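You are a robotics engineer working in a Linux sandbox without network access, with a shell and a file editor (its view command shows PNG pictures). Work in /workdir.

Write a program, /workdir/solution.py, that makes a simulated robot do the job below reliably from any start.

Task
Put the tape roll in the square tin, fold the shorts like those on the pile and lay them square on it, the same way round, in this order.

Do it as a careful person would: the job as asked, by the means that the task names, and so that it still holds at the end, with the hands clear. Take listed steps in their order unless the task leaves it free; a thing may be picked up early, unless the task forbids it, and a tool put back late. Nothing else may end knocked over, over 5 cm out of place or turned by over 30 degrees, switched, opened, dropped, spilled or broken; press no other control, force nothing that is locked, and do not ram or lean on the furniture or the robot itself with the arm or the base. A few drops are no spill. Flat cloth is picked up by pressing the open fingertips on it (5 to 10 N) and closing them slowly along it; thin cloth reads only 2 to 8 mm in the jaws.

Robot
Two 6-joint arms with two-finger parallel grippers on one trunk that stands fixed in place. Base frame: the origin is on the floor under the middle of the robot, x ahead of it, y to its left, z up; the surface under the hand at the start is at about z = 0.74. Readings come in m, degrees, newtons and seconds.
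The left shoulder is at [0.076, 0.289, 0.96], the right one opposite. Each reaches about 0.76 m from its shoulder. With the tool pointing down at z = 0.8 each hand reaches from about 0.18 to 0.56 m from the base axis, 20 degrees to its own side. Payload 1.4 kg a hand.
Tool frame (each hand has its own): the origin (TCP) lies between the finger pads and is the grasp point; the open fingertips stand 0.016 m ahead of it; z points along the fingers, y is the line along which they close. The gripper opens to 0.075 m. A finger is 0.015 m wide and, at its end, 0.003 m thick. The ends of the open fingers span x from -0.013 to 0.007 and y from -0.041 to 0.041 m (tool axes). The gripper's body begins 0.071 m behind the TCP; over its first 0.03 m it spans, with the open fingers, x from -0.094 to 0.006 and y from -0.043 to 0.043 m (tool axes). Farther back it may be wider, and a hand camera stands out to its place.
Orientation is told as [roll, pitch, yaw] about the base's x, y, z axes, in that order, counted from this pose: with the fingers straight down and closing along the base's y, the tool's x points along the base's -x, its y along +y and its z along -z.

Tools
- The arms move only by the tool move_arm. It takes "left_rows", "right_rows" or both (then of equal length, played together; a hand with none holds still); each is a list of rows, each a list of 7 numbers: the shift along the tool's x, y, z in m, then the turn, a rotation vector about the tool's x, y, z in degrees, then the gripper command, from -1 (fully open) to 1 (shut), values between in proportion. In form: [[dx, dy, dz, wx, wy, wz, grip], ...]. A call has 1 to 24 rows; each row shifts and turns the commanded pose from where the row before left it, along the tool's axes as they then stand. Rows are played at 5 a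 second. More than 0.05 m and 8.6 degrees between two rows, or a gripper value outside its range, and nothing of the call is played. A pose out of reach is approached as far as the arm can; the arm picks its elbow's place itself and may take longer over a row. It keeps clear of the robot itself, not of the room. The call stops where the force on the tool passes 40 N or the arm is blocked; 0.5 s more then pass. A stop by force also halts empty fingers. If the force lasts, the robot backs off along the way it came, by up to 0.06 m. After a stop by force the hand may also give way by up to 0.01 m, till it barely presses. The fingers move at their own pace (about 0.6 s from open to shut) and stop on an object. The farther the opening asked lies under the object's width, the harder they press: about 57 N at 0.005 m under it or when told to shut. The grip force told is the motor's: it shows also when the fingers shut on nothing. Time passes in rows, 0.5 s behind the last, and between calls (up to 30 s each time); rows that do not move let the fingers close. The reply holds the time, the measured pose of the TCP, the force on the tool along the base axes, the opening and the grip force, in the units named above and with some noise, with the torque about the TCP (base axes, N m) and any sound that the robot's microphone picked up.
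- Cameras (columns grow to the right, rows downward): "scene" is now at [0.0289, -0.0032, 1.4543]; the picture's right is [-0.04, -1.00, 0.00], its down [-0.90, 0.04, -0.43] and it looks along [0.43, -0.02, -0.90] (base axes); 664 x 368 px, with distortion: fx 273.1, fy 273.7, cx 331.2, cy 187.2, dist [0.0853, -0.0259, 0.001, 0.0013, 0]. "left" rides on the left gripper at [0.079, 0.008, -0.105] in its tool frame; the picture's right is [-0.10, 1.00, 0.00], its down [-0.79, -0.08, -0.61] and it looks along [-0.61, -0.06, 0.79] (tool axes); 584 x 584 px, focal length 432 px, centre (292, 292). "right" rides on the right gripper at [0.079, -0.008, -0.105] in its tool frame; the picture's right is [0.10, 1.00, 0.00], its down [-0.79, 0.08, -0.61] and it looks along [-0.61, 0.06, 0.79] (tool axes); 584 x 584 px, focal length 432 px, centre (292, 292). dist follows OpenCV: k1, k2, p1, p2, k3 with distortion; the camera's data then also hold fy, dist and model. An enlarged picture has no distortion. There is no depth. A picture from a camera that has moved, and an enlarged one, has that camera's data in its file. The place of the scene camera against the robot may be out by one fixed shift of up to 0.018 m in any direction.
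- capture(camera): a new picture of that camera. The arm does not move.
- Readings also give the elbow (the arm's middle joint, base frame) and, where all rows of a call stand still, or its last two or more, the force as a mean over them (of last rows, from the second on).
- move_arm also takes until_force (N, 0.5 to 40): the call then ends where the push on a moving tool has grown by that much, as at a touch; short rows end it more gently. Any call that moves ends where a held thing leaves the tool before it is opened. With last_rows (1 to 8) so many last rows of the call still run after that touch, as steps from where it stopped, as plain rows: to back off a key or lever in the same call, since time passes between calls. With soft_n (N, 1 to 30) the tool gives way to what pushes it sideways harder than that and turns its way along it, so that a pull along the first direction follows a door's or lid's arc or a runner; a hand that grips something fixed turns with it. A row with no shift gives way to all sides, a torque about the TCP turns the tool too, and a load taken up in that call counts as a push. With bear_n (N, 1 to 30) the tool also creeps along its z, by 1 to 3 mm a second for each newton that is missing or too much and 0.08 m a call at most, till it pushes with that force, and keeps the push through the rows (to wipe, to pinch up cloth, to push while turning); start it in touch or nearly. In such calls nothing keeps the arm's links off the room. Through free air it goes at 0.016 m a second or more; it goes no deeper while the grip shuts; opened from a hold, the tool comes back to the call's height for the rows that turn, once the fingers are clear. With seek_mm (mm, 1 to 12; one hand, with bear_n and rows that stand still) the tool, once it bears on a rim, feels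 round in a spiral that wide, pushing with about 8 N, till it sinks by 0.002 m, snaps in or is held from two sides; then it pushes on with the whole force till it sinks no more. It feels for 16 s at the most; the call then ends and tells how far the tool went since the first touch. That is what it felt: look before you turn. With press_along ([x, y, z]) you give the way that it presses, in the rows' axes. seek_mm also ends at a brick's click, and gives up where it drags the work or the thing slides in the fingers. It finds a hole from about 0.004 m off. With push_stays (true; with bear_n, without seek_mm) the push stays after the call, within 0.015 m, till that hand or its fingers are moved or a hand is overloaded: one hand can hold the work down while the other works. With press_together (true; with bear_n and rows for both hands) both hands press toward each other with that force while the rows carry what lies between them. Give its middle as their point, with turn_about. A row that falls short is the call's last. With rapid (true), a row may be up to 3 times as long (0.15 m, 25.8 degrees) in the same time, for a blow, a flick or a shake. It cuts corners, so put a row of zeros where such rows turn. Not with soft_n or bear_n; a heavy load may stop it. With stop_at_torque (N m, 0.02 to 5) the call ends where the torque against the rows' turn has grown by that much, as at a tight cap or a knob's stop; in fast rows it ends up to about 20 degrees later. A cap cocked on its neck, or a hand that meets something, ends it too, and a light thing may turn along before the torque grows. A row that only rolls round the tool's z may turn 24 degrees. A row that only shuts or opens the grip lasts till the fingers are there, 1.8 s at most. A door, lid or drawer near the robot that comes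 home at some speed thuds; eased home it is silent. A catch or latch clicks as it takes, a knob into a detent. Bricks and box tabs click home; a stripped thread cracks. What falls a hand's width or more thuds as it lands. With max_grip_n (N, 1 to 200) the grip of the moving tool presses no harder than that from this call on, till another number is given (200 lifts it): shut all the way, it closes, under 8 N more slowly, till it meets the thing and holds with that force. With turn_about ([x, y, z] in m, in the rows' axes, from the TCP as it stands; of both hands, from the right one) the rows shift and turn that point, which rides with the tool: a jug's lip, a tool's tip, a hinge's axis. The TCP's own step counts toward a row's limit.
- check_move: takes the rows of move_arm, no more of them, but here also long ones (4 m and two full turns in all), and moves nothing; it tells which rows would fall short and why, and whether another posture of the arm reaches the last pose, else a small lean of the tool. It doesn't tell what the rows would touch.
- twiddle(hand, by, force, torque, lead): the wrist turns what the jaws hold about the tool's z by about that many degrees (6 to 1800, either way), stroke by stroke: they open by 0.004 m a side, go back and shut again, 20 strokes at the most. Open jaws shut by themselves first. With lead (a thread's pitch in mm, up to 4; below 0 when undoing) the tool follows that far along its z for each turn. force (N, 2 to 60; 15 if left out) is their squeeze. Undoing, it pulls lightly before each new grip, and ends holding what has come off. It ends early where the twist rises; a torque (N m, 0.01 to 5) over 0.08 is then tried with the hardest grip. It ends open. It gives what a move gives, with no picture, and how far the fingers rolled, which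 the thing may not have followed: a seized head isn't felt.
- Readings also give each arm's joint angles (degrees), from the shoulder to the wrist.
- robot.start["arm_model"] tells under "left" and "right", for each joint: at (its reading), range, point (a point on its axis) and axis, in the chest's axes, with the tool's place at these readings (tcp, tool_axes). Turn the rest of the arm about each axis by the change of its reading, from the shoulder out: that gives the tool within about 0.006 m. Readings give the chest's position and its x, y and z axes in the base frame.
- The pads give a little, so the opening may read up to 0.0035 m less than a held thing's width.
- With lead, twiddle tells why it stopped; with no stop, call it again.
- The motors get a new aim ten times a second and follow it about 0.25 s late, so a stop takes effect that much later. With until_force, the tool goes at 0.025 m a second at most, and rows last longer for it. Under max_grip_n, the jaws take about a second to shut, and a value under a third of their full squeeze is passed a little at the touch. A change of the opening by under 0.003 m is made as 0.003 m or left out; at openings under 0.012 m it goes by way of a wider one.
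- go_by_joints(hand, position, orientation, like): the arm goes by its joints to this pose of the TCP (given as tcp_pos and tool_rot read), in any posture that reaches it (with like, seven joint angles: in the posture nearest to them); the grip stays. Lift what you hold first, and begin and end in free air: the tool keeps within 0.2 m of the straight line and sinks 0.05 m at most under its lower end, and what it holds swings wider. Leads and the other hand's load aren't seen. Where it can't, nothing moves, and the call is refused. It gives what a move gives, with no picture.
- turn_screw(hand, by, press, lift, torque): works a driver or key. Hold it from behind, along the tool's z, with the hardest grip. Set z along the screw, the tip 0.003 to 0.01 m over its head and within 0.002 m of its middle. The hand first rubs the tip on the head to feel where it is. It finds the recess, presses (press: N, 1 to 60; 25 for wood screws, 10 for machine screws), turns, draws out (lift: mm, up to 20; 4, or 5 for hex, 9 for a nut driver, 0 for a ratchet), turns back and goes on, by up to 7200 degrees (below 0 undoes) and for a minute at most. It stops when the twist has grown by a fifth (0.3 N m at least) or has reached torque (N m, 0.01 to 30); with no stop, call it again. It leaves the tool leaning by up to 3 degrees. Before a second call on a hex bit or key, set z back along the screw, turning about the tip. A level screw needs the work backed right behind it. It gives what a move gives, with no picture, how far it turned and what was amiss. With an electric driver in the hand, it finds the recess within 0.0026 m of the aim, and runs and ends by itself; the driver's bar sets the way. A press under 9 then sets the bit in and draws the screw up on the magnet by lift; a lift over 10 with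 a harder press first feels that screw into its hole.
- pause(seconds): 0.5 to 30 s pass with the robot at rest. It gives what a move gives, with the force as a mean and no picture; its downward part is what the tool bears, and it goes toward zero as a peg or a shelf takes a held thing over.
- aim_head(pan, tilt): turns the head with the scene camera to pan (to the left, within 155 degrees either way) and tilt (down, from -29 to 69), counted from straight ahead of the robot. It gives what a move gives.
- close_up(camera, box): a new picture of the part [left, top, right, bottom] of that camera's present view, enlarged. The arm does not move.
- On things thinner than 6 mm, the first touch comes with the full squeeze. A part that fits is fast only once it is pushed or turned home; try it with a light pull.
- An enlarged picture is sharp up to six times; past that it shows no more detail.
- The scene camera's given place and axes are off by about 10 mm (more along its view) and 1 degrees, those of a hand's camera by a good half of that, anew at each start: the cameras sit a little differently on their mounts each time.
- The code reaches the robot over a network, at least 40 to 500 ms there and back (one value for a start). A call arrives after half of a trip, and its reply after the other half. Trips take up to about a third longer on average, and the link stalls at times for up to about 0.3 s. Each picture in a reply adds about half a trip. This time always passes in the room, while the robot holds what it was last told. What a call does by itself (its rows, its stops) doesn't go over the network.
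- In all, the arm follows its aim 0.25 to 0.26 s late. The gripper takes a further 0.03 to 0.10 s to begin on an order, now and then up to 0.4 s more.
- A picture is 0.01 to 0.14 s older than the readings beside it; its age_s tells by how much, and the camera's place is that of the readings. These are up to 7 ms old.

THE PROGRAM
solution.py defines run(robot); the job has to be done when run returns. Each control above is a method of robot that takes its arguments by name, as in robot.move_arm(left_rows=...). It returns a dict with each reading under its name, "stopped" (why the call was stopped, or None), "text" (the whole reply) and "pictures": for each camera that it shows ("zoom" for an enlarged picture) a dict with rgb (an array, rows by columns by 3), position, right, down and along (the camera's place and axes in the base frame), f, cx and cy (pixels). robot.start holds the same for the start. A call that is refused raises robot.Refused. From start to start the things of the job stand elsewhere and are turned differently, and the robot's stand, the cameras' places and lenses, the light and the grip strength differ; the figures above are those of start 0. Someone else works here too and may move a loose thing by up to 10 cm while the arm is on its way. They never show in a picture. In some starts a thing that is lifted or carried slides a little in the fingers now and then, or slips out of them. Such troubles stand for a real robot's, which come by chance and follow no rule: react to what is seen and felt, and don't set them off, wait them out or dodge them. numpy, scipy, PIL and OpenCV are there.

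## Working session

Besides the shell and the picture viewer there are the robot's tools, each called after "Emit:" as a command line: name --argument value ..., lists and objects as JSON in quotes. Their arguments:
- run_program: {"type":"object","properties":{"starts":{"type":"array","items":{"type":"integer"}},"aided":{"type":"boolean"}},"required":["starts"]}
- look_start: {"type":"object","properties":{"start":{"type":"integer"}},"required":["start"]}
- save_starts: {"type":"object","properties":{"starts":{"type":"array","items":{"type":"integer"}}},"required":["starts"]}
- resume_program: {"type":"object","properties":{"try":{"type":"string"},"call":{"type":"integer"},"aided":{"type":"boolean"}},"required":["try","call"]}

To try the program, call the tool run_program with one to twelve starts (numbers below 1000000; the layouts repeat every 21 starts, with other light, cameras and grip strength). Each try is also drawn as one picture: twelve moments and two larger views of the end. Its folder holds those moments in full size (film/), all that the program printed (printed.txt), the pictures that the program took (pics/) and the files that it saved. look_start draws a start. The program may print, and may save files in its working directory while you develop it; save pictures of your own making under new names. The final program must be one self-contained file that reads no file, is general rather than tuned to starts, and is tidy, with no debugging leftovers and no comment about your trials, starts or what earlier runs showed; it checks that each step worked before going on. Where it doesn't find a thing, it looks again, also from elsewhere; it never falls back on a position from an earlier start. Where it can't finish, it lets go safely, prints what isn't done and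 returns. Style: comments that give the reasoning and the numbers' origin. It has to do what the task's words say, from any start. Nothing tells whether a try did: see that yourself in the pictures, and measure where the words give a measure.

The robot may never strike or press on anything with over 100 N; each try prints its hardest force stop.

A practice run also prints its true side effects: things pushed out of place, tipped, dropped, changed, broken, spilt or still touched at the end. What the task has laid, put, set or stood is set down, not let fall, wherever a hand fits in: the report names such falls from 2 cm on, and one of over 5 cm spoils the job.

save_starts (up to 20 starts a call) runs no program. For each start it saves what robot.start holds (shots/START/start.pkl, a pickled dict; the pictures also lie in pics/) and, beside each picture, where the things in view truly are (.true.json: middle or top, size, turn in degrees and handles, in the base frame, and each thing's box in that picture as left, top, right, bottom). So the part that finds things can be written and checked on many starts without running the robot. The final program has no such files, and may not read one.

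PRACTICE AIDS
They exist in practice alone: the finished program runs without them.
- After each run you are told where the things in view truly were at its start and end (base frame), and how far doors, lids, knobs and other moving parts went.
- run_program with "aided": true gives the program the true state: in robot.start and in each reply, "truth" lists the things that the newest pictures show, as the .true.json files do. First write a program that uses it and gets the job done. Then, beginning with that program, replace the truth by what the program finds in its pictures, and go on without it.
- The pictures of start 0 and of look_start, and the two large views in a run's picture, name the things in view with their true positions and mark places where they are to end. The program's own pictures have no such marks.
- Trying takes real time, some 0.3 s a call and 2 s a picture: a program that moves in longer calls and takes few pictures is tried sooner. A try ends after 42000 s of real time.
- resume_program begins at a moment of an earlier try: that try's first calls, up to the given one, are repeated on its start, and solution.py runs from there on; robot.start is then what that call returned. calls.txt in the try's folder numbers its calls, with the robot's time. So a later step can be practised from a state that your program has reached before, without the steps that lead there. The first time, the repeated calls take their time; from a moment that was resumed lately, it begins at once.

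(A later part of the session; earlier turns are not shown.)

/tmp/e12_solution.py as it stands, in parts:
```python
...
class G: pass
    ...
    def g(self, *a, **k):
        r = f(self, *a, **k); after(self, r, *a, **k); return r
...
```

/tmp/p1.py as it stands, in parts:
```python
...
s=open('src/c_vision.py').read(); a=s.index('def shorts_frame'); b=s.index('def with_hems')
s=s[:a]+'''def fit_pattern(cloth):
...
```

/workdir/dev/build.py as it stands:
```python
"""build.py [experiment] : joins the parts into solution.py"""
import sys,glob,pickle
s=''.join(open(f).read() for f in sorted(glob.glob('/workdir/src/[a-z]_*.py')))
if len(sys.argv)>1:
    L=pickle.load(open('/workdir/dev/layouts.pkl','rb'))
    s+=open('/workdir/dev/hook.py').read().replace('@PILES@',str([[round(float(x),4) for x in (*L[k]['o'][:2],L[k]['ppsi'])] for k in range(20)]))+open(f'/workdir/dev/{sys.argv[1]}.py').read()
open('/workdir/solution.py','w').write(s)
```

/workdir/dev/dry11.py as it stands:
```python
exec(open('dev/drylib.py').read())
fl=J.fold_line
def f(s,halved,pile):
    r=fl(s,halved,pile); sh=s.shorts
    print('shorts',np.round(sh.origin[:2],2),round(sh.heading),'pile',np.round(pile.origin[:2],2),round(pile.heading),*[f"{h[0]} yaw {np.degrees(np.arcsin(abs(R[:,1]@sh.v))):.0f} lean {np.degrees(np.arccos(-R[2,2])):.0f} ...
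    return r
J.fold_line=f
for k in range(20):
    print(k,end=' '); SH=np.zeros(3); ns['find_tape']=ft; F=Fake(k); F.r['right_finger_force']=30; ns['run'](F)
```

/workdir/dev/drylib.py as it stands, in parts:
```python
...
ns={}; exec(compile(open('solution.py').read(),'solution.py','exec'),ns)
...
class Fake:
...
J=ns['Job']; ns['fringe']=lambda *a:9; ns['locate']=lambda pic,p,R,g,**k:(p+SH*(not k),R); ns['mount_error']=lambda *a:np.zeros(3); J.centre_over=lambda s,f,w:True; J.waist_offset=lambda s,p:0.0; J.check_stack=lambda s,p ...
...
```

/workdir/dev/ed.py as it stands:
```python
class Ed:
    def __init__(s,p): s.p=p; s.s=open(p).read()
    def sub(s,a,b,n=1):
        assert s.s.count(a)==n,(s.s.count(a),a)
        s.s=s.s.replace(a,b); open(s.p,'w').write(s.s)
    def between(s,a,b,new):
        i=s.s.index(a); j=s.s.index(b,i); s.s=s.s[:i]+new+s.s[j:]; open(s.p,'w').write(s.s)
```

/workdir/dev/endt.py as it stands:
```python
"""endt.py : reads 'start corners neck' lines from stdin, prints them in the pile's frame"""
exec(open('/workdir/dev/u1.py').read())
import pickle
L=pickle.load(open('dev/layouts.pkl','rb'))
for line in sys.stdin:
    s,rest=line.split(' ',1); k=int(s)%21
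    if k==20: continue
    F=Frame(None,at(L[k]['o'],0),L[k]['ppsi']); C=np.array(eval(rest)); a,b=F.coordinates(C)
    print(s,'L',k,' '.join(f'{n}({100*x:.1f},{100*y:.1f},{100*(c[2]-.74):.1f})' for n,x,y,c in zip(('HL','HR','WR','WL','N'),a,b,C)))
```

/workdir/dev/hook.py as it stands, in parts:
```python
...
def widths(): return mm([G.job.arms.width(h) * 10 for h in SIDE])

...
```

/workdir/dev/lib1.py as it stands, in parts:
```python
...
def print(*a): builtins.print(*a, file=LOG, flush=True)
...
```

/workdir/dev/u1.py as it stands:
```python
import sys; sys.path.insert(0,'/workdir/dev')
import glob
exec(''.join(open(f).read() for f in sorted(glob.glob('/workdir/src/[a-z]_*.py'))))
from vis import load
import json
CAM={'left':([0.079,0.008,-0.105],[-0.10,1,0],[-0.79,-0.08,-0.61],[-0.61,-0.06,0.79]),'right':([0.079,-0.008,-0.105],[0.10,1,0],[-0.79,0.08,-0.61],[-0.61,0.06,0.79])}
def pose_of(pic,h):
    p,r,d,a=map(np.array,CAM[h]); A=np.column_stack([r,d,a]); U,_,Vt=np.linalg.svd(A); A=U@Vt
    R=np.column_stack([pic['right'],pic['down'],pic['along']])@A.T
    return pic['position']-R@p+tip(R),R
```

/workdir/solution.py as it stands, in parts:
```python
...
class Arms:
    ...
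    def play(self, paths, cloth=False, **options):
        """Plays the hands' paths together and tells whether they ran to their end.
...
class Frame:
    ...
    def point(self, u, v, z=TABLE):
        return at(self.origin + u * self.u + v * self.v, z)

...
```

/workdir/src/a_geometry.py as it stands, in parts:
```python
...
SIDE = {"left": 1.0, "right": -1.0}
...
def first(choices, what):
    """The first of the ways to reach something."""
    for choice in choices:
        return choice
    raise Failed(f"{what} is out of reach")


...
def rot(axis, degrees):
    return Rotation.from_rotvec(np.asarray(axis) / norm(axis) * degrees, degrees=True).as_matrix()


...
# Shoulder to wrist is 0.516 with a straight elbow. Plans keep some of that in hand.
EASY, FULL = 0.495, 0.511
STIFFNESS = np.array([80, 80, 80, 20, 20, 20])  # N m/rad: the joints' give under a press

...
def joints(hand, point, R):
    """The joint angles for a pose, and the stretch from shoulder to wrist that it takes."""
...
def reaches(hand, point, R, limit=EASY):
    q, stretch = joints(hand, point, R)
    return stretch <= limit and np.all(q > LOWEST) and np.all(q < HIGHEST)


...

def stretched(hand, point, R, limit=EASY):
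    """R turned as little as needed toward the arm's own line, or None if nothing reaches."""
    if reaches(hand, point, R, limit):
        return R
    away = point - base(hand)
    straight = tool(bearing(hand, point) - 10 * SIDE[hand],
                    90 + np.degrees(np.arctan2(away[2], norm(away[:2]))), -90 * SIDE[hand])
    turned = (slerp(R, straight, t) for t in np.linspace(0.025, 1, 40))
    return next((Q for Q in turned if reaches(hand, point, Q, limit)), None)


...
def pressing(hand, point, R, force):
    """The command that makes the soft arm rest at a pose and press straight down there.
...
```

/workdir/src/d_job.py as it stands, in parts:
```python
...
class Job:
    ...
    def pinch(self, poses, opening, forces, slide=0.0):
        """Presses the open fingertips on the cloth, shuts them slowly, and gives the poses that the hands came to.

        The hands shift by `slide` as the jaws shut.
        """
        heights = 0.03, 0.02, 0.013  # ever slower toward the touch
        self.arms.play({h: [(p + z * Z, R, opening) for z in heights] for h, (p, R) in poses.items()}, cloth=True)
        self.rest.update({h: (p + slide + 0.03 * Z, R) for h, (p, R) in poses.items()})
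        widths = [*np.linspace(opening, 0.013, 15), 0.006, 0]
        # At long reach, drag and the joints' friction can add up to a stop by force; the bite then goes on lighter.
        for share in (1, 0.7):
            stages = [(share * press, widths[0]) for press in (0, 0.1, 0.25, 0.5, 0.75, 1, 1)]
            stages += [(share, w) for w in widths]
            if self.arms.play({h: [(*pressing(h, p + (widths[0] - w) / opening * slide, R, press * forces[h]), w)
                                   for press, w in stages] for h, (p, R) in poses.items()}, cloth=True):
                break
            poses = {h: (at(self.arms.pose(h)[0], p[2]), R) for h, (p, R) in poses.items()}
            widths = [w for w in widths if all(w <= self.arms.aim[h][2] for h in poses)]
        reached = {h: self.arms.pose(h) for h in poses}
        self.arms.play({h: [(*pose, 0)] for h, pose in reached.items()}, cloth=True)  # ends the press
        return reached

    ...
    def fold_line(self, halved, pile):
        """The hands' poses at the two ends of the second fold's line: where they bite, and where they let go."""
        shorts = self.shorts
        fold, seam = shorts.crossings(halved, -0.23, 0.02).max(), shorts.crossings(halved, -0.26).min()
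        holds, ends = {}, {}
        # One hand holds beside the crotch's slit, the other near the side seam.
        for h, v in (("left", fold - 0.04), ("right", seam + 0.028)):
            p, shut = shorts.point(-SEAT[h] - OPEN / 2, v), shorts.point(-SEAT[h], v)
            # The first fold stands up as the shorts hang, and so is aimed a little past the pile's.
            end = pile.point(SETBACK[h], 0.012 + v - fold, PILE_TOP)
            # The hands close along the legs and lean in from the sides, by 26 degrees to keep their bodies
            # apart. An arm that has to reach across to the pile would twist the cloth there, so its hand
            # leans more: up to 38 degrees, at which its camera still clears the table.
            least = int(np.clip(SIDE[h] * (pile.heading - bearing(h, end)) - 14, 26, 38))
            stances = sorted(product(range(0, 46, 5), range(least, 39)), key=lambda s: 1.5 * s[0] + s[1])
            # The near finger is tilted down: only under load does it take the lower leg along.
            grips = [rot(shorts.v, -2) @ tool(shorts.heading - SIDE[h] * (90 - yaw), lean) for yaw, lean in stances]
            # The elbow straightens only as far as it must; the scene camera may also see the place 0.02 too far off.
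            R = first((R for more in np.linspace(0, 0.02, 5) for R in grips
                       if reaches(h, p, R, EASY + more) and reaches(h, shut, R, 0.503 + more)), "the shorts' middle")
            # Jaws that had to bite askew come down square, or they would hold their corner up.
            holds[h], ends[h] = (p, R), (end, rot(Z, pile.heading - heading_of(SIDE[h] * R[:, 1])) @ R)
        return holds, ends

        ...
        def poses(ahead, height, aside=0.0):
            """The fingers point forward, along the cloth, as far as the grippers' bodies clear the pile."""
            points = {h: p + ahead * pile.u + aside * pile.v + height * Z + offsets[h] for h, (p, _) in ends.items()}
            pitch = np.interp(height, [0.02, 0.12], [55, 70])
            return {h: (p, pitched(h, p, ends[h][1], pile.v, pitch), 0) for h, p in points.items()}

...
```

View /workdir/m0.png

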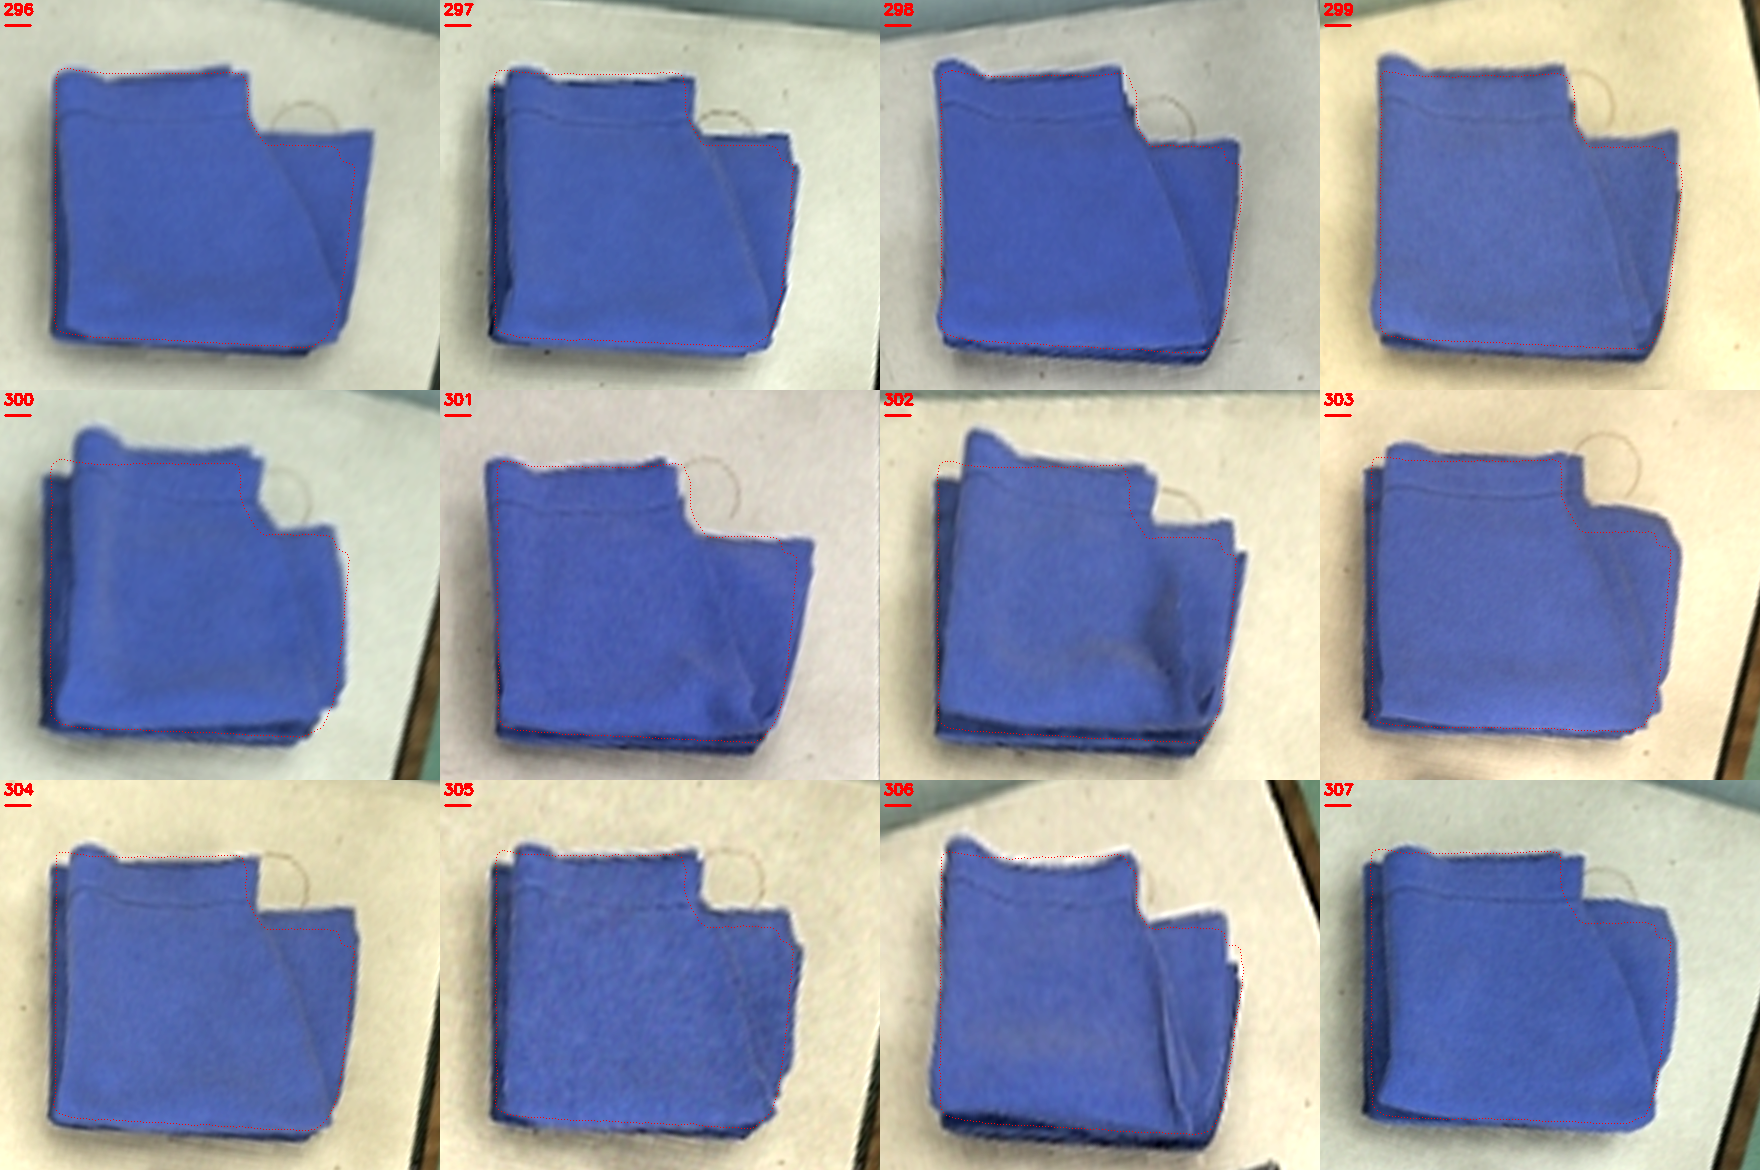

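```bash
cd /workdir && python dev/endt.py <<'E'
296 [[0.601, -0.442, 0.771], [0.618, -0.446, 0.788], [0.696, -0.309, 0.774], [0.673, -0.32, 0.789],[0.669, -0.129, 0.794]]
297 [[0.649, -0.47, 0.774], [0.676, -0.459, 0.776], [0.733, -0.354, 0.775], [0.715, -0.352, 0.789],[0.712, -0.164, 0.79]]
298 [[0.684, -0.377, 0.774], [0.695, -0.377, 0.783], [0.803, -0.278, 0.776], [0.781, -0.271, 0.792],[0.822, -0.089, 0.791]]
299 [[0.585, -0.374, 0.774], [0.613, -0.382, 0.784], [0.712, -0.292, 0.776], [0.685, -0.286, 0.791],[0.746, -0.108, 0.793]]
300 [[0.745, -0.427, 0.773], [0.788, -0.434, 0.775], [0.844, -0.329, 0.775], [0.817, -0.337, 0.792],[0.793, -0.151, 0.792]]
301 [[0.79, -0.295, 0.766], [0.812, -0.286, 0.781], [0.87, -0.123, 0.779], [0.849, -0.134, 0.791],[0.815, 0.055, 0.792]]
302 [[0.821, -0.232, 0.774], [0.852, -0.213, 0.779], [0.892, -0.114, 0.776], [0.866, -0.126, 0.789],[0.865, 0.068, 0.794]]
303 [[0.585, -0.481, 0.774], [0.619, -0.478, 0.76], [0.656, -0.374, 0.772], [0.64, -0.347, 0.79],[0.62, -0.178, 0.779]]
304 [[0.687, -0.391, 0.774], [0.711, -0.382, 0.781], [0.755, -0.272, 0.775], [0.736, -0.277, 0.79],[0.724, -0.094, 0.797]]
305 [[0.694, -0.314, 0.773], [0.727, -0.31, 0.771], [0.77, -0.202, 0.776], [0.74, -0.204, 0.796],[0.717, -0.02, 0.792]]
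306 [[0.74, -0.369, 0.774], [0.766, -0.38, 0.778], [0.844, -0.309, 0.776], [0.832, -0.296, 0.796],[0.898, -0.121, 0.784]]
307 [[0.675, -0.376, 0.773], [0.738, -0.397, 0.768], [0.752, -0.271, 0.775], [0.736, -0.288, 0.792],[0.678, -0.105, 0.792]]
E
ls runs/076_start302/pics | grep png | tail -14 | tr '\n' ' '; ls runs/076_start306/pics | grep png | tail -14 | tr '\n' ' '; cat dev/mont.py
```

```text
296 L 2 HL(18.1,-31.0,3.1) HR(19.8,-31.4,4.8) WR(27.7,-17.7,3.4) WL(25.4,-18.8,4.9) N(25.1,0.3,5.4)
297 L 3 HL(17.5,-30.6,3.4) HR(20.2,-29.6,3.6) WR(26.5,-19.4,3.5) WL(24.7,-19.1,4.9) N(25.4,-0.3,5.0)
298 L 4 HL(18.2,-30.4,3.4) HR(19.3,-30.2,4.3) WR(27.9,-18.3,3.6) WL(25.6,-18.1,5.2) N(26.1,0.6,5.1)
299 L 5 HL(17.1,-29.5,3.4) HR(20.0,-29.6,4.4) WR(27.4,-18.5,3.6) WL(24.6,-18.5,5.1) N(26.1,0.2,5.3)
300 L 6 HL(16.3,-26.5,3.3) HR(20.2,-28.4,3.5) WR(28.5,-19.8,3.5) WL(25.6,-19.8,5.2) N(28.3,-1.2,5.2)
301 L 7 HL(16.0,-31.6,2.6) HR(18.4,-31.2,4.1) WR(27.2,-16.3,3.9) WL(24.9,-17.0,5.1) N(25.1,2.2,5.2)
302 L 8 HL(17.0,-30.9,3.4) HR(20.5,-29.7,3.9) WR(26.6,-21.0,3.6) WL(23.8,-21.6,4.9) N(28.0,-2.6,5.4)
303 L 9 HL(18.3,-30.3,3.4) HR(21.6,-30.7,2.0) WR(27.3,-21.2,3.2) WL(26.2,-18.2,5.0) N(27.5,-1.3,3.9)
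304 L 10 HL(18.4,-30.5,3.4) HR(20.9,-29.9,4.1) WR(26.6,-19.4,3.5) WL(24.6,-19.7,5.0) N(25.6,-1.4,5.7)
305 L 11 HL(17.4,-29.3,3.3) HR(20.7,-29.6,3.1) WR(27.2,-20.0,3.6) WL(24.2,-19.5,5.6) N(25.8,-1.1,5.2)
306 L 12 HL(17.0,-28.6,3.4) HR(19.8,-29.0,3.8) WR(25.5,-20.1,3.6) WL(24.0,-19.1,5.6) N(25.8,-0.5,4.4)
307 L 13 HL(16.1,-26.1,3.3) HR(21.2,-30.2,2.8) WR(27.0,-18.9,3.5) WL(24.9,-20.0,5.2) N(25.9,-0.8,5.2)
062_scene.png 066_left.png 067_right.png 071_left.png 072_right.png 077_left.png 078_right.png 087_right.png 097_scene.png 098_left.png 099_right.png 101_left.png 102_right.png 109_scene.png 063_scene.png 066_left.png 068_right.png 071_left.png 076_left.png 077_right.png 081_left.png 090_right.png 100_scene.png 101_left.png 102_right.png 104_left.png 105_right.png 111_scene.png import sys
from PIL import Image, ImageDraw
out=sys.argv[1]; cols=int(sys.argv[2]); w=int(sys.argv[3]); fs=sys.argv[4:]
ims=[]
for f in fs:
    box=None
    if '@' in f: f,box=f.split('@'); box=tuple(map(int,box.split(',')))
    a=Image.open(f).convert('RGB')
    if box: a=a.crop(box)
    a=a.resize((w,int(a.height*w/a.width)),Image.LANCZOS)
    ImageDraw.Draw(a).text((3,3),f.split('/')[-1],fill=(255,255,0)); ims.append(a)
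rows=[ims[i:i+cols] for i in range(0,len(ims),cols)]
H=sum(max(a.height for a in r) for r in rows)
im=Image.new('RGB',(w*cols,H)); y=0
for r in rows:
    for j,a in enumerate(r): im.paste(a,(j*w,y))
    y+=max(a.height for a in r)
im.save(out)
```

```bash
cd /workdir && a=runs/076_start302/pics; b=runs/076_start306/pics; python dev/mont.py m1.png 5 330 $a/062_scene.png@190,60,340,210 $a/087_right.png $a/097_scene.png@290,60,440,210 $a/099_right.png $a/102_right.png $b/063_scene.png@220,50,370,200 $b/090_right.png $b/100_scene.png@330,60,480,210 $b/102_right.png $b/105_right.png
```

```text
(no output)
```

View /workdir/m1.png

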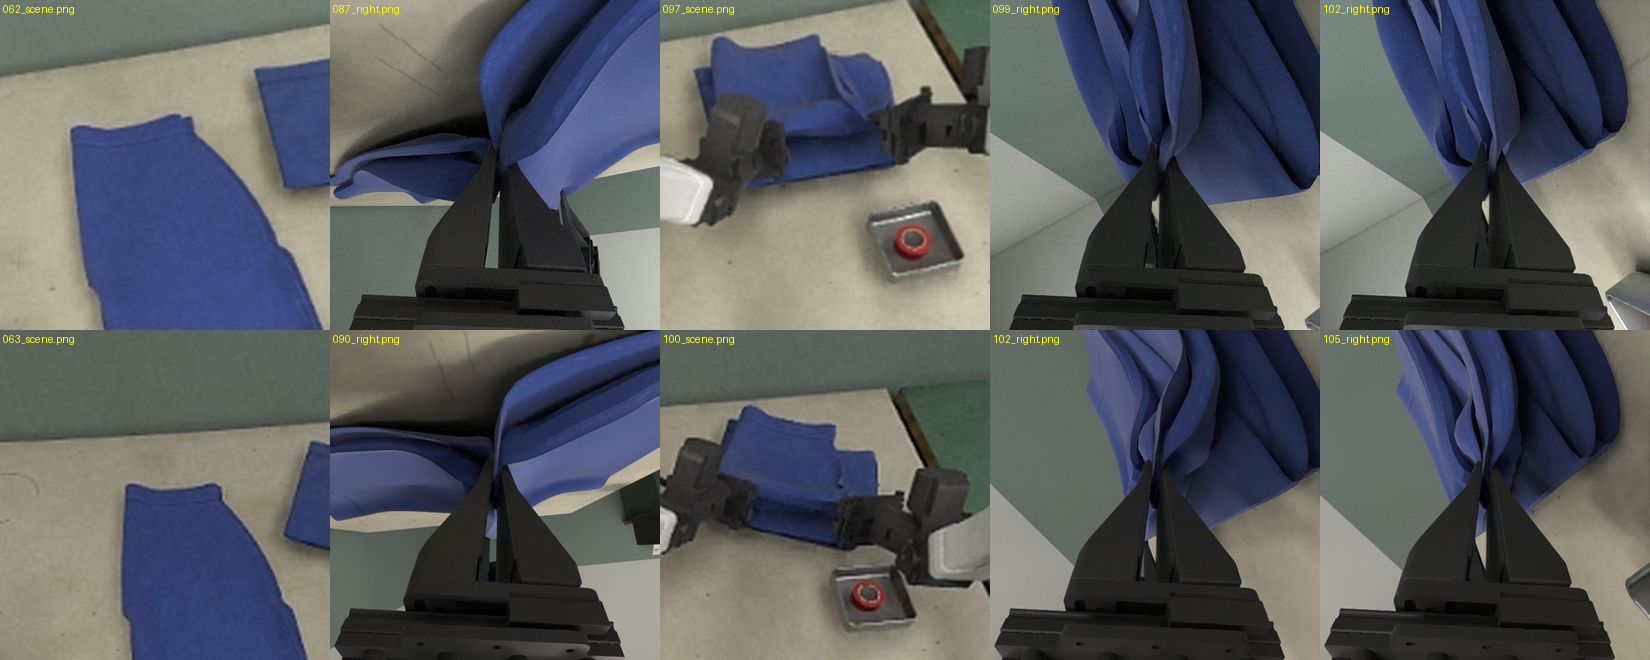

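```bash
cd /workdir && cat > dev/dry12.py <<'E'
exec(open('dev/drylib.py').read())
fl=J.fold_line; g=ns
def f(s,halved,pile):
    r=fl(s,halved,pile); sh=s.shorts; h='right'; p,R=r[0][h]; e,Q=r[1][h]; t=Q.T@pile.v
    print('L(p),L(shut) by yaw',[(y,round(g['joints'](h,p,T)[1],3),round(g['joints'](h,p+.0375*sh.u,T)[1],3)) for y in (0,10,20,30) for T in [g['tool'](sh.heading+90-y,38)]])
    out=[]
    for a,z,m in ((0.1,0.067,62),(0.05,0.026,56),(0,0.018,55)):
        try: P=g['pitched'](h,e+a*pile.u+z*g['Z'],Q,pile.v,m); w=P@t; out.append((round(np.degrees(np.arcsin(w@pile.u))),round(np.degrees(np.arcsin(w[2])))))
        except Exception: out.append(None)
    print('   twist (ahead, up)',out)
    return r
J.fold_line=f
for k in (7,8,12,19,11,4,0):
    print(k,end=' '); SH=np.zeros(3); ns['find_tape']=ft; F=Fake(k); ns['run'](F)
E
python dev/dry12.py | sed 's/np.float64//g'
```

```text
7 L(p),L(shut) by yaw [(0, (0.53), (0.566)), (10, (0.51), (0.546)), (20, (0.494), (0.529)), (30, (0.481), (0.516))]
   twist (ahead, up) [(0, 0), (0, 0), (0, 0)]
8 L(p),L(shut) by yaw [(0, (0.508), (0.545)), (10, (0.488), (0.525)), (20, (0.471), (0.507)), (30, (0.458), (0.493))]
   twist (ahead, up) [(0, 0), (0, 0), (0, 0)]
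12 L(p),L(shut) by yaw [(0, (0.486), (0.522)), (10, (0.466), (0.502)), (20, (0.449), (0.485)), (30, (0.435), (0.471))]
   twist (ahead, up) [(0, 0), (0, 0), (0, 0)]
19 L(p),L(shut) by yaw [(0, (0.503), (0.538)), (10, (0.485), (0.52)), (20, (0.471), (0.505)), (30, (0.459), (0.493))]
   twist (ahead, up) [(0, 0), (0, 0), (0, 0)]
11 L(p),L(shut) by yaw [(0, (0.446), (0.479)), (10, (0.43), (0.463)), (20, (0.418), (0.449)), (30, (0.409), (0.439))]
   twist (ahead, up) [(0, 0), (0, 0), (0, 0)]
4 L(p),L(shut) by yaw [(0, (0.417), (0.451)), (10, (0.401), (0.434)), (20, (0.388), (0.42)), (30, (0.379), (0.41))]
   twist (ahead, up) [(0, 0), (0, 0), (0, 0)]
0 L(p),L(shut) by yaw [(0, (0.408), (0.444)), (10, (0.389), (0.425)), (20, (0.373), (0.408)), (30, (0.361), (0.395))]
   twist (ahead, up) [(0, 0), (0, 0), (0, 0)]
```

```bash
cd /workdir && python - <<'E'
exec(open('dev/ed.py').read()); e=Ed('src/a_geometry.py')
e.sub('''EASY, FULL = 0.495, 0.511
''','''EASY, FAR, FULL = 0.495, 0.503, 0.511
''')
e.sub('''def stretched(hand''','''def yawed(hand, point, R):
    """The pose of a hand that leans in from its own side, turned ahead just enough to reach the point."""
    turned = (rot(Z, SIDE[hand] * yaw) @ R for yaw in range(30))
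    return point, min(turned, key=lambda Q: max(FAR, joints(hand, point, Q)[1]))


def stretched(hand''')
e=Ed('src/d_job.py')
e.sub('''            stages = [(share * press, widths[0]) for press in (0, 0.1, 0.25, 0.5, 0.75, 1, 1)]
            stages += [(share, w) for w in widths]
            if self.arms.play({h: [(*pressing(h, p + (widths[0] - w) / opening * slide, R, press * forces[h]), w)
                                   for press, w in stages] for h, (p, R) in poses.items()}, cloth=True):
''','''            stages = [(share * press, 0, widths[0]) for press in (0, 0.1, 0.25, 0.5, 0.75, 1, 1)]
            stages += [(share, (widths[0] - w) / opening * slide, w) for w in widths]
            if self.arms.play({h: [(*pressing(h, *yawed(h, p + slid, R), press * forces[h]), w)
                                   for press, slid, w in stages] for h, (p, R) in poses.items()}, cloth=True):
''')
e.sub('''            R = first((R for more in np.linspace(0, 0.02, 5) for R in grips
                       if reaches(h, p, R, EASY + more) and reaches(h, shut, R, 0.503 + more)), "the shorts' middle")
''','''            R = first((R for limit in FAR + np.linspace(0, 0.02, 5) for R in grips
                       if reaches(h, p, R, limit) and reaches(h, *yawed(h, shut, R), limit)), "the shorts' middle")
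''')
E
python dev/build.py; awk 'length>120' solution.py; sed -i 's/for k in range(20)/for k in (1,4,6,7,8,11,12,14,19)/' dev/dry11.py; time python dev/dry11.py; python - <<'E'
import time
ns={}; exec(open('/workdir/solution.py').read(),ns)
import numpy as np
t=time.time(); ns['yawed']('right',np.array([.5,0,.74]),ns['tool'](90,30)); print(time.time()-t)
E
```

```text
1 shorts [0.76 0.24] -2 pile [ 0.51 -0.07] 0 l yaw 0 lean 26 L 0.405 r yaw 0 lean 26 L 0.447
4 shorts [0.75 0.25] -3 pile [ 0.56 -0.05] -11 l yaw 0 lean 26 L 0.395 r yaw 0 lean 26 L 0.441
6 shorts [0.77 0.17] 2 pile [ 0.52 -0.22] 15 l yaw 0 lean 38 L 0.416 r yaw 0 lean 26 L 0.445
7 shorts [0.76 0.36] 10 pile [ 0.59 -0.02] 11 l yaw 0 lean 28 L 0.403 r yaw 10 lean 38 L 0.503
8 shorts [0.7  0.38] 14 pile [0.58 0.03] 13 l yaw 0 lean 27 L 0.348 r yaw 0 lean 36 L 0.503
11 shorts [0.73 0.31] 1 pile [ 0.47 -0.06] 12 l yaw 0 lean 38 L 0.382 r yaw 0 lean 26 L 0.471
12 shorts [0.78 0.26] 5 pile [ 0.65 -0.05] -15 l yaw 0 lean 26 L 0.424 r yaw 0 lean 28 L 0.493
14 shorts [0.74 0.24] 1 pile [ 0.47 -0.13] 11 l yaw 0 lean 38 L 0.385 r yaw 0 lean 26 L 0.442
19 shorts [0.77 0.34] 5 pile [0.64 0.03] 3 l yaw 0 lean 26 L 0.414 r yaw 0 lean 35 L 0.502
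0.0032753944396972656
real	0m41.608s
user	0m39.923s
sys	0m2.855s
```

```bash
cd /workdir && python dev/build.py e6
```

```text
(no output)
```

Emit:
run_program --starts '[280,301,281,302,306,271,292,264]' --aided true

```text
start 280: the program ran to its end; ended at 197 s after 149 calls; force stops 0; side effects: none; picture: runs/077_start280/film.png
truly, at the start (base frame, m): tape roll middle [0.437, -0.116, 0.749], turned -74.0 degrees; tin top [0.491, -0.24, 0.744], turned -80.0 degrees; blue work shorts middle [0.512, 0.333, 0.743], its own corners (two of the hem, then the upper outer ends) [[0.22, 0.602, 0.747], [0.334, -0.022, 0.746], [0.785, 0.181, 0.747], [0.713, 0.568, 0.751]], the middle of its top edge [0.749, 0.376, 0.742], 100% lying open; square tin middle [0.491, -0.24, 0.755], turned -80.0 degrees
truly, at the end (base frame, m): tape roll middle [0.49, -0.242, 0.753], turned -55.0 degrees; tin top [0.491, -0.24, 0.744], turned -80.0 degrees; blue work shorts middle [0.709, -0.118, 0.781], its own corners (two of the hem, then the upper outer ends) [[0.795, -0.292, 0.766], [0.822, -0.273, 0.777], [0.869, -0.143, 0.775], [0.853, -0.143, 0.79]], the middle of its top edge [0.822, 0.044, 0.79], 32% lying open

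start 301: the program ran to its end; ended at 130 s after 89 calls; force stops 0; side effects: none; picture: runs/077_start301/film.png
truly, at the start (base frame, m): tape roll middle [0.437, -0.116, 0.749], turned -74.0 degrees; blue work shorts middle [0.512, 0.333, 0.743], its own corners (two of the hem, then the upper outer ends) [[0.22, 0.602, 0.747], [0.334, -0.022, 0.746], [0.785, 0.181, 0.747], [0.713, 0.568, 0.751]], the middle of its top edge [0.749, 0.376, 0.742], 100% lying open; square tin middle [0.491, -0.24, 0.755], turned -80.0 degrees; folded work shorts middle [0.726, -0.134, 0.764], turned -79.0 degrees
truly, at the end (base frame, m): tape roll middle [0.49, -0.242, 0.753], turned -78.0 degrees; tin top [0.491, -0.24, 0.744], turned -80.0 degrees; blue work shorts middle [0.703, -0.11, 0.782], its own corners (two of the hem, then the upper outer ends) [[0.805, -0.26, 0.774], [0.823, -0.253, 0.788], [0.864, -0.146, 0.777], [0.842, -0.148, 0.792]], the middle of its top edge [0.824, 0.039, 0.792], 31% lying open

start 281: the program ran to its end; ended at 138 s after 95 calls; force stops 0; side effects: none; picture: runs/077_start281/film.png
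truly, at the start (base frame, m): tape roll middle [0.397, -0.056, 0.749], turned 12.0 degrees; tin top [0.491, -0.241, 0.744], turned -76.0 degrees; blue work shorts middle [0.477, 0.333, 0.743], its own corners (two of the hem, then the upper outer ends) [[0.171, 0.584, 0.747], [0.322, -0.032, 0.746], [0.759, 0.198, 0.747], [0.665, 0.579, 0.751]], the middle of its top edge [0.712, 0.39, 0.742], 100% lying open; square tin middle [0.491, -0.241, 0.755], turned -76.0 degrees
truly, at the end (base frame, m): tape roll middle [0.491, -0.243, 0.753], turned -22.0 degrees; tin top [0.491, -0.241, 0.744], turned -76.0 degrees; blue work shorts middle [0.73, -0.067, 0.782], its own corners (two of the hem, then the upper outer ends) [[0.827, -0.22, 0.773], [0.851, -0.209, 0.784], [0.889, -0.117, 0.778], [0.873, -0.101, 0.792]], the middle of its top edge [0.862, 0.077, 0.781], 31% lying open

start 302: the program ran to its end; ended at 165 s after 95 calls; force stops 0; side effects: none; picture: runs/077_start302/film.png
truly, at the start (base frame, m): tape roll middle [0.397, -0.056, 0.749], turned 12.0 degrees; tin top [0.491, -0.241, 0.744], turned -76.0 degrees; blue work shorts middle [0.477, 0.333, 0.743], its own corners (two of the hem, then the upper outer ends) [[0.171, 0.584, 0.747], [0.322, -0.032, 0.746], [0.759, 0.198, 0.747], [0.665, 0.579, 0.751]], the middle of its top edge [0.712, 0.39, 0.742], 100% lying open; square tin middle [0.491, -0.241, 0.755], turned -76.0 degrees
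truly, at the end (base frame, m): tape roll middle [0.494, -0.241, 0.753], turned -25.0 degrees; tin top [0.491, -0.241, 0.744], turned -76.0 degrees; blue work shorts middle [0.729, -0.075, 0.782], its own corners (two of the hem, then the upper outer ends) [[0.824, -0.22, 0.775], [0.853, -0.213, 0.783], [0.885, -0.129, 0.777], [0.871, -0.113, 0.791]], the middle of its top edge [0.864, 0.066, 0.784], 31% lying open

start 306: the program ran to its end; ended at 147 s after 96 calls; force stops 0; side effects: none; picture: runs/077_start306/film.png
truly, at the start (base frame, m): tape roll middle [0.346, -0.155, 0.749], turned 104.0 degrees; tin top [0.469, -0.322, 0.744], turned -85.0 degrees; blue work shorts middle [0.543, 0.247, 0.743], its own corners (two of the hem, then the upper outer ends) [[0.278, 0.542, 0.747], [0.334, -0.09, 0.746], [0.801, 0.07, 0.747], [0.766, 0.462, 0.751]], the middle of its top edge [0.784, 0.268, 0.742], 100% lying open; square tin middle [0.469, -0.322, 0.755], turned -85.0 degrees
truly, at the end (base frame, m): tape roll middle [0.472, -0.318, 0.753], turned 40.0 degrees; tin top [0.469, -0.322, 0.744], turned -85.0 degrees; blue work shorts middle [0.722, -0.205, 0.783], its own corners (two of the hem, then the upper outer ends) [[0.749, -0.375, 0.773], [0.761, -0.394, 0.783], [0.868, -0.286, 0.773], [0.845, -0.293, 0.787]], the middle of its top edge [0.895, -0.108, 0.796], 32% lying open

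start 271: the program ran to its end; ended at 138 s after 93 calls; force stops 0; side effects: none; picture: runs/077_start271/film.png
truly, at the start (base frame, m): tape roll middle [0.459, -0.12, 0.749], turned 123.0 degrees; tin top [0.455, -0.255, 0.744], turned -85.0 degrees; blue work shorts middle [0.532, 0.313, 0.743], its own corners (two of the hem, then the upper outer ends) [[0.268, 0.609, 0.747], [0.321, -0.023, 0.746], [0.789, 0.135, 0.747], [0.756, 0.527, 0.751]], the middle of its top edge [0.773, 0.333, 0.742], 100% lying open; square tin middle [0.455, -0.255, 0.755], turned -85.0 degrees
truly, at the end (base frame, m): tape roll middle [0.456, -0.261, 0.753], turned 132.0 degrees; tin top [0.455, -0.255, 0.744], turned -85.0 degrees; blue work shorts middle [0.755, -0.092, 0.782], its own corners (two of the hem, then the upper outer ends) [[0.806, -0.263, 0.773], [0.868, -0.246, 0.782], [0.904, -0.16, 0.776], [0.889, -0.139, 0.794]], the middle of its top edge [0.896, 0.039, 0.779], 32% lying open

start 292: the program ran to its end; ended at 175 s after 96 calls; force stops 0; side effects: none; picture: runs/077_start292/film.png
truly, at the start (base frame, m): tape roll middle [0.459, -0.12, 0.749], turned 123.0 degrees; tin top [0.455, -0.255, 0.744], turned -85.0 degrees; blue work shorts middle [0.532, 0.313, 0.743], its own corners (two of the hem, then the upper outer ends) [[0.268, 0.609, 0.747], [0.321, -0.023, 0.746], [0.789, 0.135, 0.747], [0.756, 0.527, 0.751]], the middle of its top edge [0.773, 0.333, 0.742], 100% lying open; square tin middle [0.455, -0.255, 0.755], turned -85.0 degrees
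truly, at the end (base frame, m): tape roll middle [0.454, -0.258, 0.753], turned 118.0 degrees; tin top [0.455, -0.255, 0.744], turned -85.0 degrees; blue work shorts middle [0.759, -0.083, 0.781], its own corners (two of the hem, then the upper outer ends) [[0.833, -0.242, 0.773], [0.87, -0.237, 0.782], [0.916, -0.123, 0.776], [0.899, -0.131, 0.79]], the middle of its top edge [0.889, 0.062, 0.79], 32% lying open

start 264: the program ran to its end; ended at 132 s after 89 calls; force stops 0; side effects: none; picture: runs/077_start264/film.png
truly, at the start (base frame, m): tape roll middle [0.346, -0.155, 0.749], turned 104.0 degrees; tin top [0.469, -0.322, 0.744], turned -85.0 degrees; blue work shorts middle [0.543, 0.247, 0.743], its own corners (two of the hem, then the upper outer ends) [[0.278, 0.542, 0.747], [0.334, -0.09, 0.746], [0.801, 0.07, 0.747], [0.766, 0.462, 0.751]], the middle of its top edge [0.784, 0.268, 0.742], 100% lying open; square tin middle [0.469, -0.322, 0.755], turned -85.0 degrees
truly, at the end (base frame, m): tape roll middle [0.469, -0.317, 0.753], turned 39.0 degrees; tin top [0.469, -0.322, 0.744], turned -85.0 degrees; blue work shorts middle [0.723, -0.21, 0.782], its own corners (two of the hem, then the upper outer ends) [[0.737, -0.372, 0.773], [0.754, -0.397, 0.766], [0.85, -0.311, 0.774], [0.836, -0.302, 0.796]], the middle of its top edge [0.9, -0.125, 0.788], 31% lying open
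```

```bash
cd /workdir && for d in runs/077*; do echo ${d##*start}; grep -E "pinch.* r w|^end|notch|stop|withdraw.*[a-z]$|PLAY" $d/log.txt | cut -c1-135; done; python dev/piles.py 077 -1 4 0.0012
```

```text
264
  pinch l w=3.2 d=(16,-4,3) r=[-2  5  1] r w=6.9 d=(16,5,-4) r=[  1   5 -21]
notch 46.0
end HL(16.8,-28.9,3.3) HR(19.1,-30.9,2.6) WR(26.2,-20.1,3.4) WL(24.6,-19.6,5.6) N(26.1,-0.8,4.8) top 0.809 0.31 w (747,749)
271
  pinch l w=8.4 d=(18,-2,1) r=[-2  4  1] r w=6.2 d=(12,7,-8) r=[  3   9 -23]
notch 20.248456731316587
end HL(14.7,-30.3,3.3) HR(21.0,-29.0,4.2) WR(25.1,-20.6,3.6) WL(23.7,-18.4,5.4) N(25.4,-0.7,3.9) top 0.809 0.32 w (750,750)
280
    stop 119.7 stopped in row 17 (left hand): the held thing left the tool; the commanded pose is now the measured one [1.9, 0.8, 0.7] 
  pinch l w=4.2 d=(15,-2,4) r=[-3  5  2] r w=4.7 d=(19,7,-6) r=[  2   6 -18]
notch 11.0
end HL(16.6,-31.4,2.6) HR(19.6,-30.1,3.7) WR(26.7,-18.2,3.5) WL(25.1,-17.9,5.0) N(25.6,1.0,5.0) top 0.804 0.32 w (750,750)
281
  pinch l w=6.2 d=(13,-0,4) r=[-3  5  1] r w=7.1 d=(5,10,-6) r=[  2   9 -13]
notch 24.041630560342615
end HL(17.9,-29.9,3.3) HR(20.5,-29.3,4.4) WR(26.2,-21.2,3.8) WL(25.0,-19.3,5.2) N(27.9,-1.7,4.1) top 0.803 0.31 w (750,744)
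292
  pinch l w=6.9 d=(8,-2,1) r=[-3  6  1] r w=7.8 d=(15,6,-8) r=[  2   7 -15]
notch 16.0
end HL(17.5,-28.4,3.3) HR(21.2,-28.1,4.2) WR(26.5,-17.0,3.6) WL(24.7,-17.7,5.0) N(24.9,1.6,5.0) top 0.8 0.32 w (750,750)
301
  pinch l w=8.1 d=(18,-0,1) r=[-3  4  1] r w=4.8 d=(3,5,-9) r=[  2  10 -15]
notch 22.561028345356956
end HL(18.2,-28.5,3.4) HR(20.1,-28.1,4.8) WR(26.1,-18.4,3.7) WL(23.9,-18.2,5.2) N(25.7,0.5,5.2) top 0.805 0.31 w (751,751)
302
  pinch l w=6.5 d=(5,-2,-0) r=[-4  6  1] r w=4.6 d=(8,10,-5) r=[  2   9 -13]
notch 19.1049731745428
end HL(17.6,-29.8,3.5) HR(20.6,-29.8,4.3) WR(25.6,-22.3,3.7) WL(24.5,-20.4,5.1) N(27.8,-2.8,4.4) top 0.806 0.31 w (749,749)
306
  pinch l w=6.5 d=(17,-3,7) r=[-2  4  1] r w=7.7 d=(5,1,-7) r=[ -1   7 -25]
notch 50.695167422546305
end HL(18.1,-28.9,3.3) HR(19.7,-30.4,4.3) WR(27.2,-17.2,3.3) WL(25.2,-18.5,4.7) N(25.2,0.7,5.6) top 0.809 0.32 w (747,750)
```

View /workdir/m0.png

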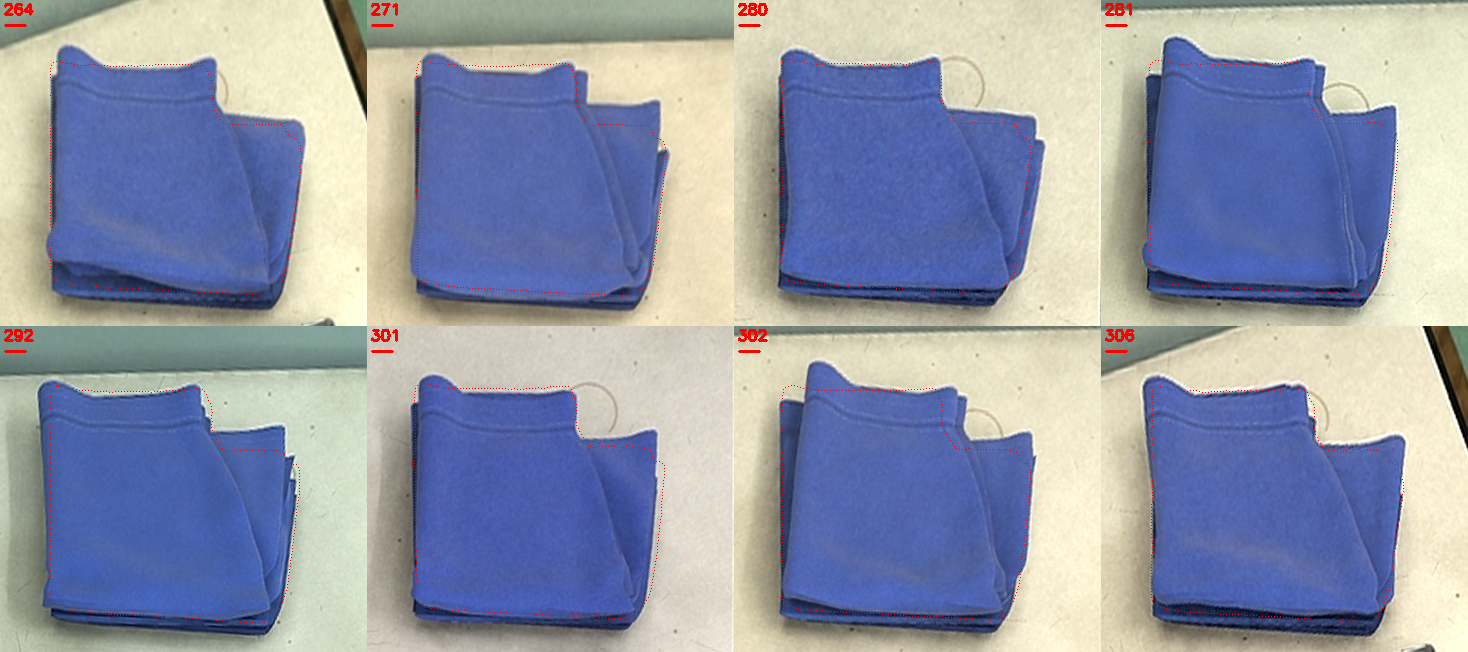

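```bash
cd /workdir && head -24 runs/077_start280/log.txt | cut -c1-140; ls runs/077_start280/pics | grep png | head -40 | tr '\n' ' '; grep -h "^corners" runs/077*/log.txt; for s in 281 302; do grep -E "^(mid|landed|at|folded|up)|waist" runs/077_start$s/log.txt | cut -c1-130; done
```

```text
pile 7 0.5724 -0.0148 10.9577
  mount 1 [ 0.2 -0.2  0.1] {'l': '(-6,2,-3)', 'r': '(1,-1,6)'}
  pick False (440,-108,745) 0.0
  withdraw 34
  pick False (537,-102,804) 0.075
  withdraw 51
  pick False (539,-103,805) 0.075
  withdraw 68
  pick True (534,-104,742) 0.0483
  place (492,-240,757) 0.0483 90.7
  withdraw 96
    locate (10,4,1)
  sight l(-10,-6,-4)(1,0,-2)
    locate (21,-9,-1)
    locate (22,-10,2)
  sight l(-22,11,2)(2,1,-2)
    stop 119.7 stopped in row 17 (left hand): the held thing left the tool; the commanded pose is now the measured one [1.9, 0.8, 0.7] [-0.6
  pinch l w=2.3 d=(1,3,2) r=[1 0 0]
folded HL(0.6,-32.5,1.6) HR(0.4,-31.8,0.2) WR(47.7,-19.3,0.5) WL(47.2,-18.3,1.0) N(47.4,-0.6,2.1) top 0.772 0.51 w (745,750)
    locate (11,-6,-9)
    locate (0,1,-2)
    locate (4,4,-0)
  sight l(-4,-4,3)(1,-2,2) r(2,-2,11)(-1,-4,3)
    locate (7,-9,5)
000_left.png 000_right.png 000_scene.png 005_scene.png 008_left.png 010_right.png 012_scene.png 016_right.png 018_right.png 028_scene.png 032_right.png 034_right.png 036_right.png 038_right.png 040_right.png 042_right.png 050_scene.png 054_right.png 056_right.png 058_right.png 060_right.png 062_right.png 064_right.png 072_scene.png 076_right.png 078_right.png 080_right.png 082_right.png 084_right.png 087_right.png 095_right.png 104_scene.png 105_scene.png 108_left.png 112_left.png 115_left.png 129_scene.png 130_zoom.png 131_scene.png 134_left.png corners [[1.3, -0.4], [-1.9, -25.9], [19.1, -30.9], [26.1, -0.8], [11.3, -13.7]]
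corners [[0.3, 0.8], [-1.2, -26.4], [21.0, -29.0], [25.2, -0.5], [10.6, -13.0]]
corners [[1.1, 1.2], [-1.7, -25.9], [19.6, -30.1], [25.6, 1.0], [11.4, -12.7]]
corners [[1.4, 0.9], [-0.5, -25.6], [20.5, -29.3], [27.9, -1.7], [11.8, -12.8]]
corners [[-0.3, 1.3], [-1.3, -26.2], [21.2, -28.1], [25.0, 1.7], [11.0, -12.1]]
corners [[-0.4, 1.3], [-1.9, -24.7], [20.1, -28.1], [26.0, 0.3], [11.0, -11.8]]
corners [[1.2, 0.3], [-1.5, -25.6], [20.6, -29.8], [27.8, -2.8], [11.5, -13.6]]
corners [[0.4, -0.2], [-1.1, -27.4], [19.7, -30.4], [25.4, 1.1], [11.0, -13.2]]
folded HL(0.7,-30.3,2.5) HR(0.1,-31.8,0.2) WR(48.0,-19.6,0.5) WL(47.2,-17.7,1.6) N(47.5,0.0,1.2) top 0.769 0.52 w (747,747)
up HL(4.5,-29.7,2.5) HR(3.4,-31.3,0.5) WR(45.4,-20.3,0.5) WL(44.8,-18.3,1.8) N(45.5,-0.7,1.3) top 0.819 0.43 w (62,68)
landed (132,-53) (47,65)
  waist -19
mid HL(20.8,-30.0,0.6) HR(23.8,-30.0,0.6) WR(29.8,-22.4,0.7) WL(29.5,-20.5,3.3) N(32.1,-3.2,1.8) top 0.816 0.29 w (47,65)
at l (74,-23,35)
at r (53,-240,27)
at l (28,-20,25)
at r (28,-232,22)
folded HL(0.7,-29.9,2.0) HR(0.2,-31.8,0.2) WR(47.8,-19.5,0.6) WL(47.5,-17.0,1.5) N(47.5,0.2,0.8) top 0.768 0.51 w (749,749)
up HL(5.4,-29.7,2.0) HR(3.0,-31.0,0.8) WR(45.5,-19.6,0.6) WL(45.0,-17.0,1.8) N(45.0,0.1,0.9) top 0.82 0.44 w (65,46)
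landed (139,-64) (61,46)
  waist -22
mid HL(21.1,-30.4,2.4) HR(24.4,-30.1,2.1) WR(29.3,-22.8,0.7) WL(29.1,-21.1,3.2) N(32.0,-3.8,2.2) top 0.826 0.29 w (61,42)
at l (78,-20,39)
at r (55,-236,35)
at l (24,-21,25)
at r (25,-236,22)
```

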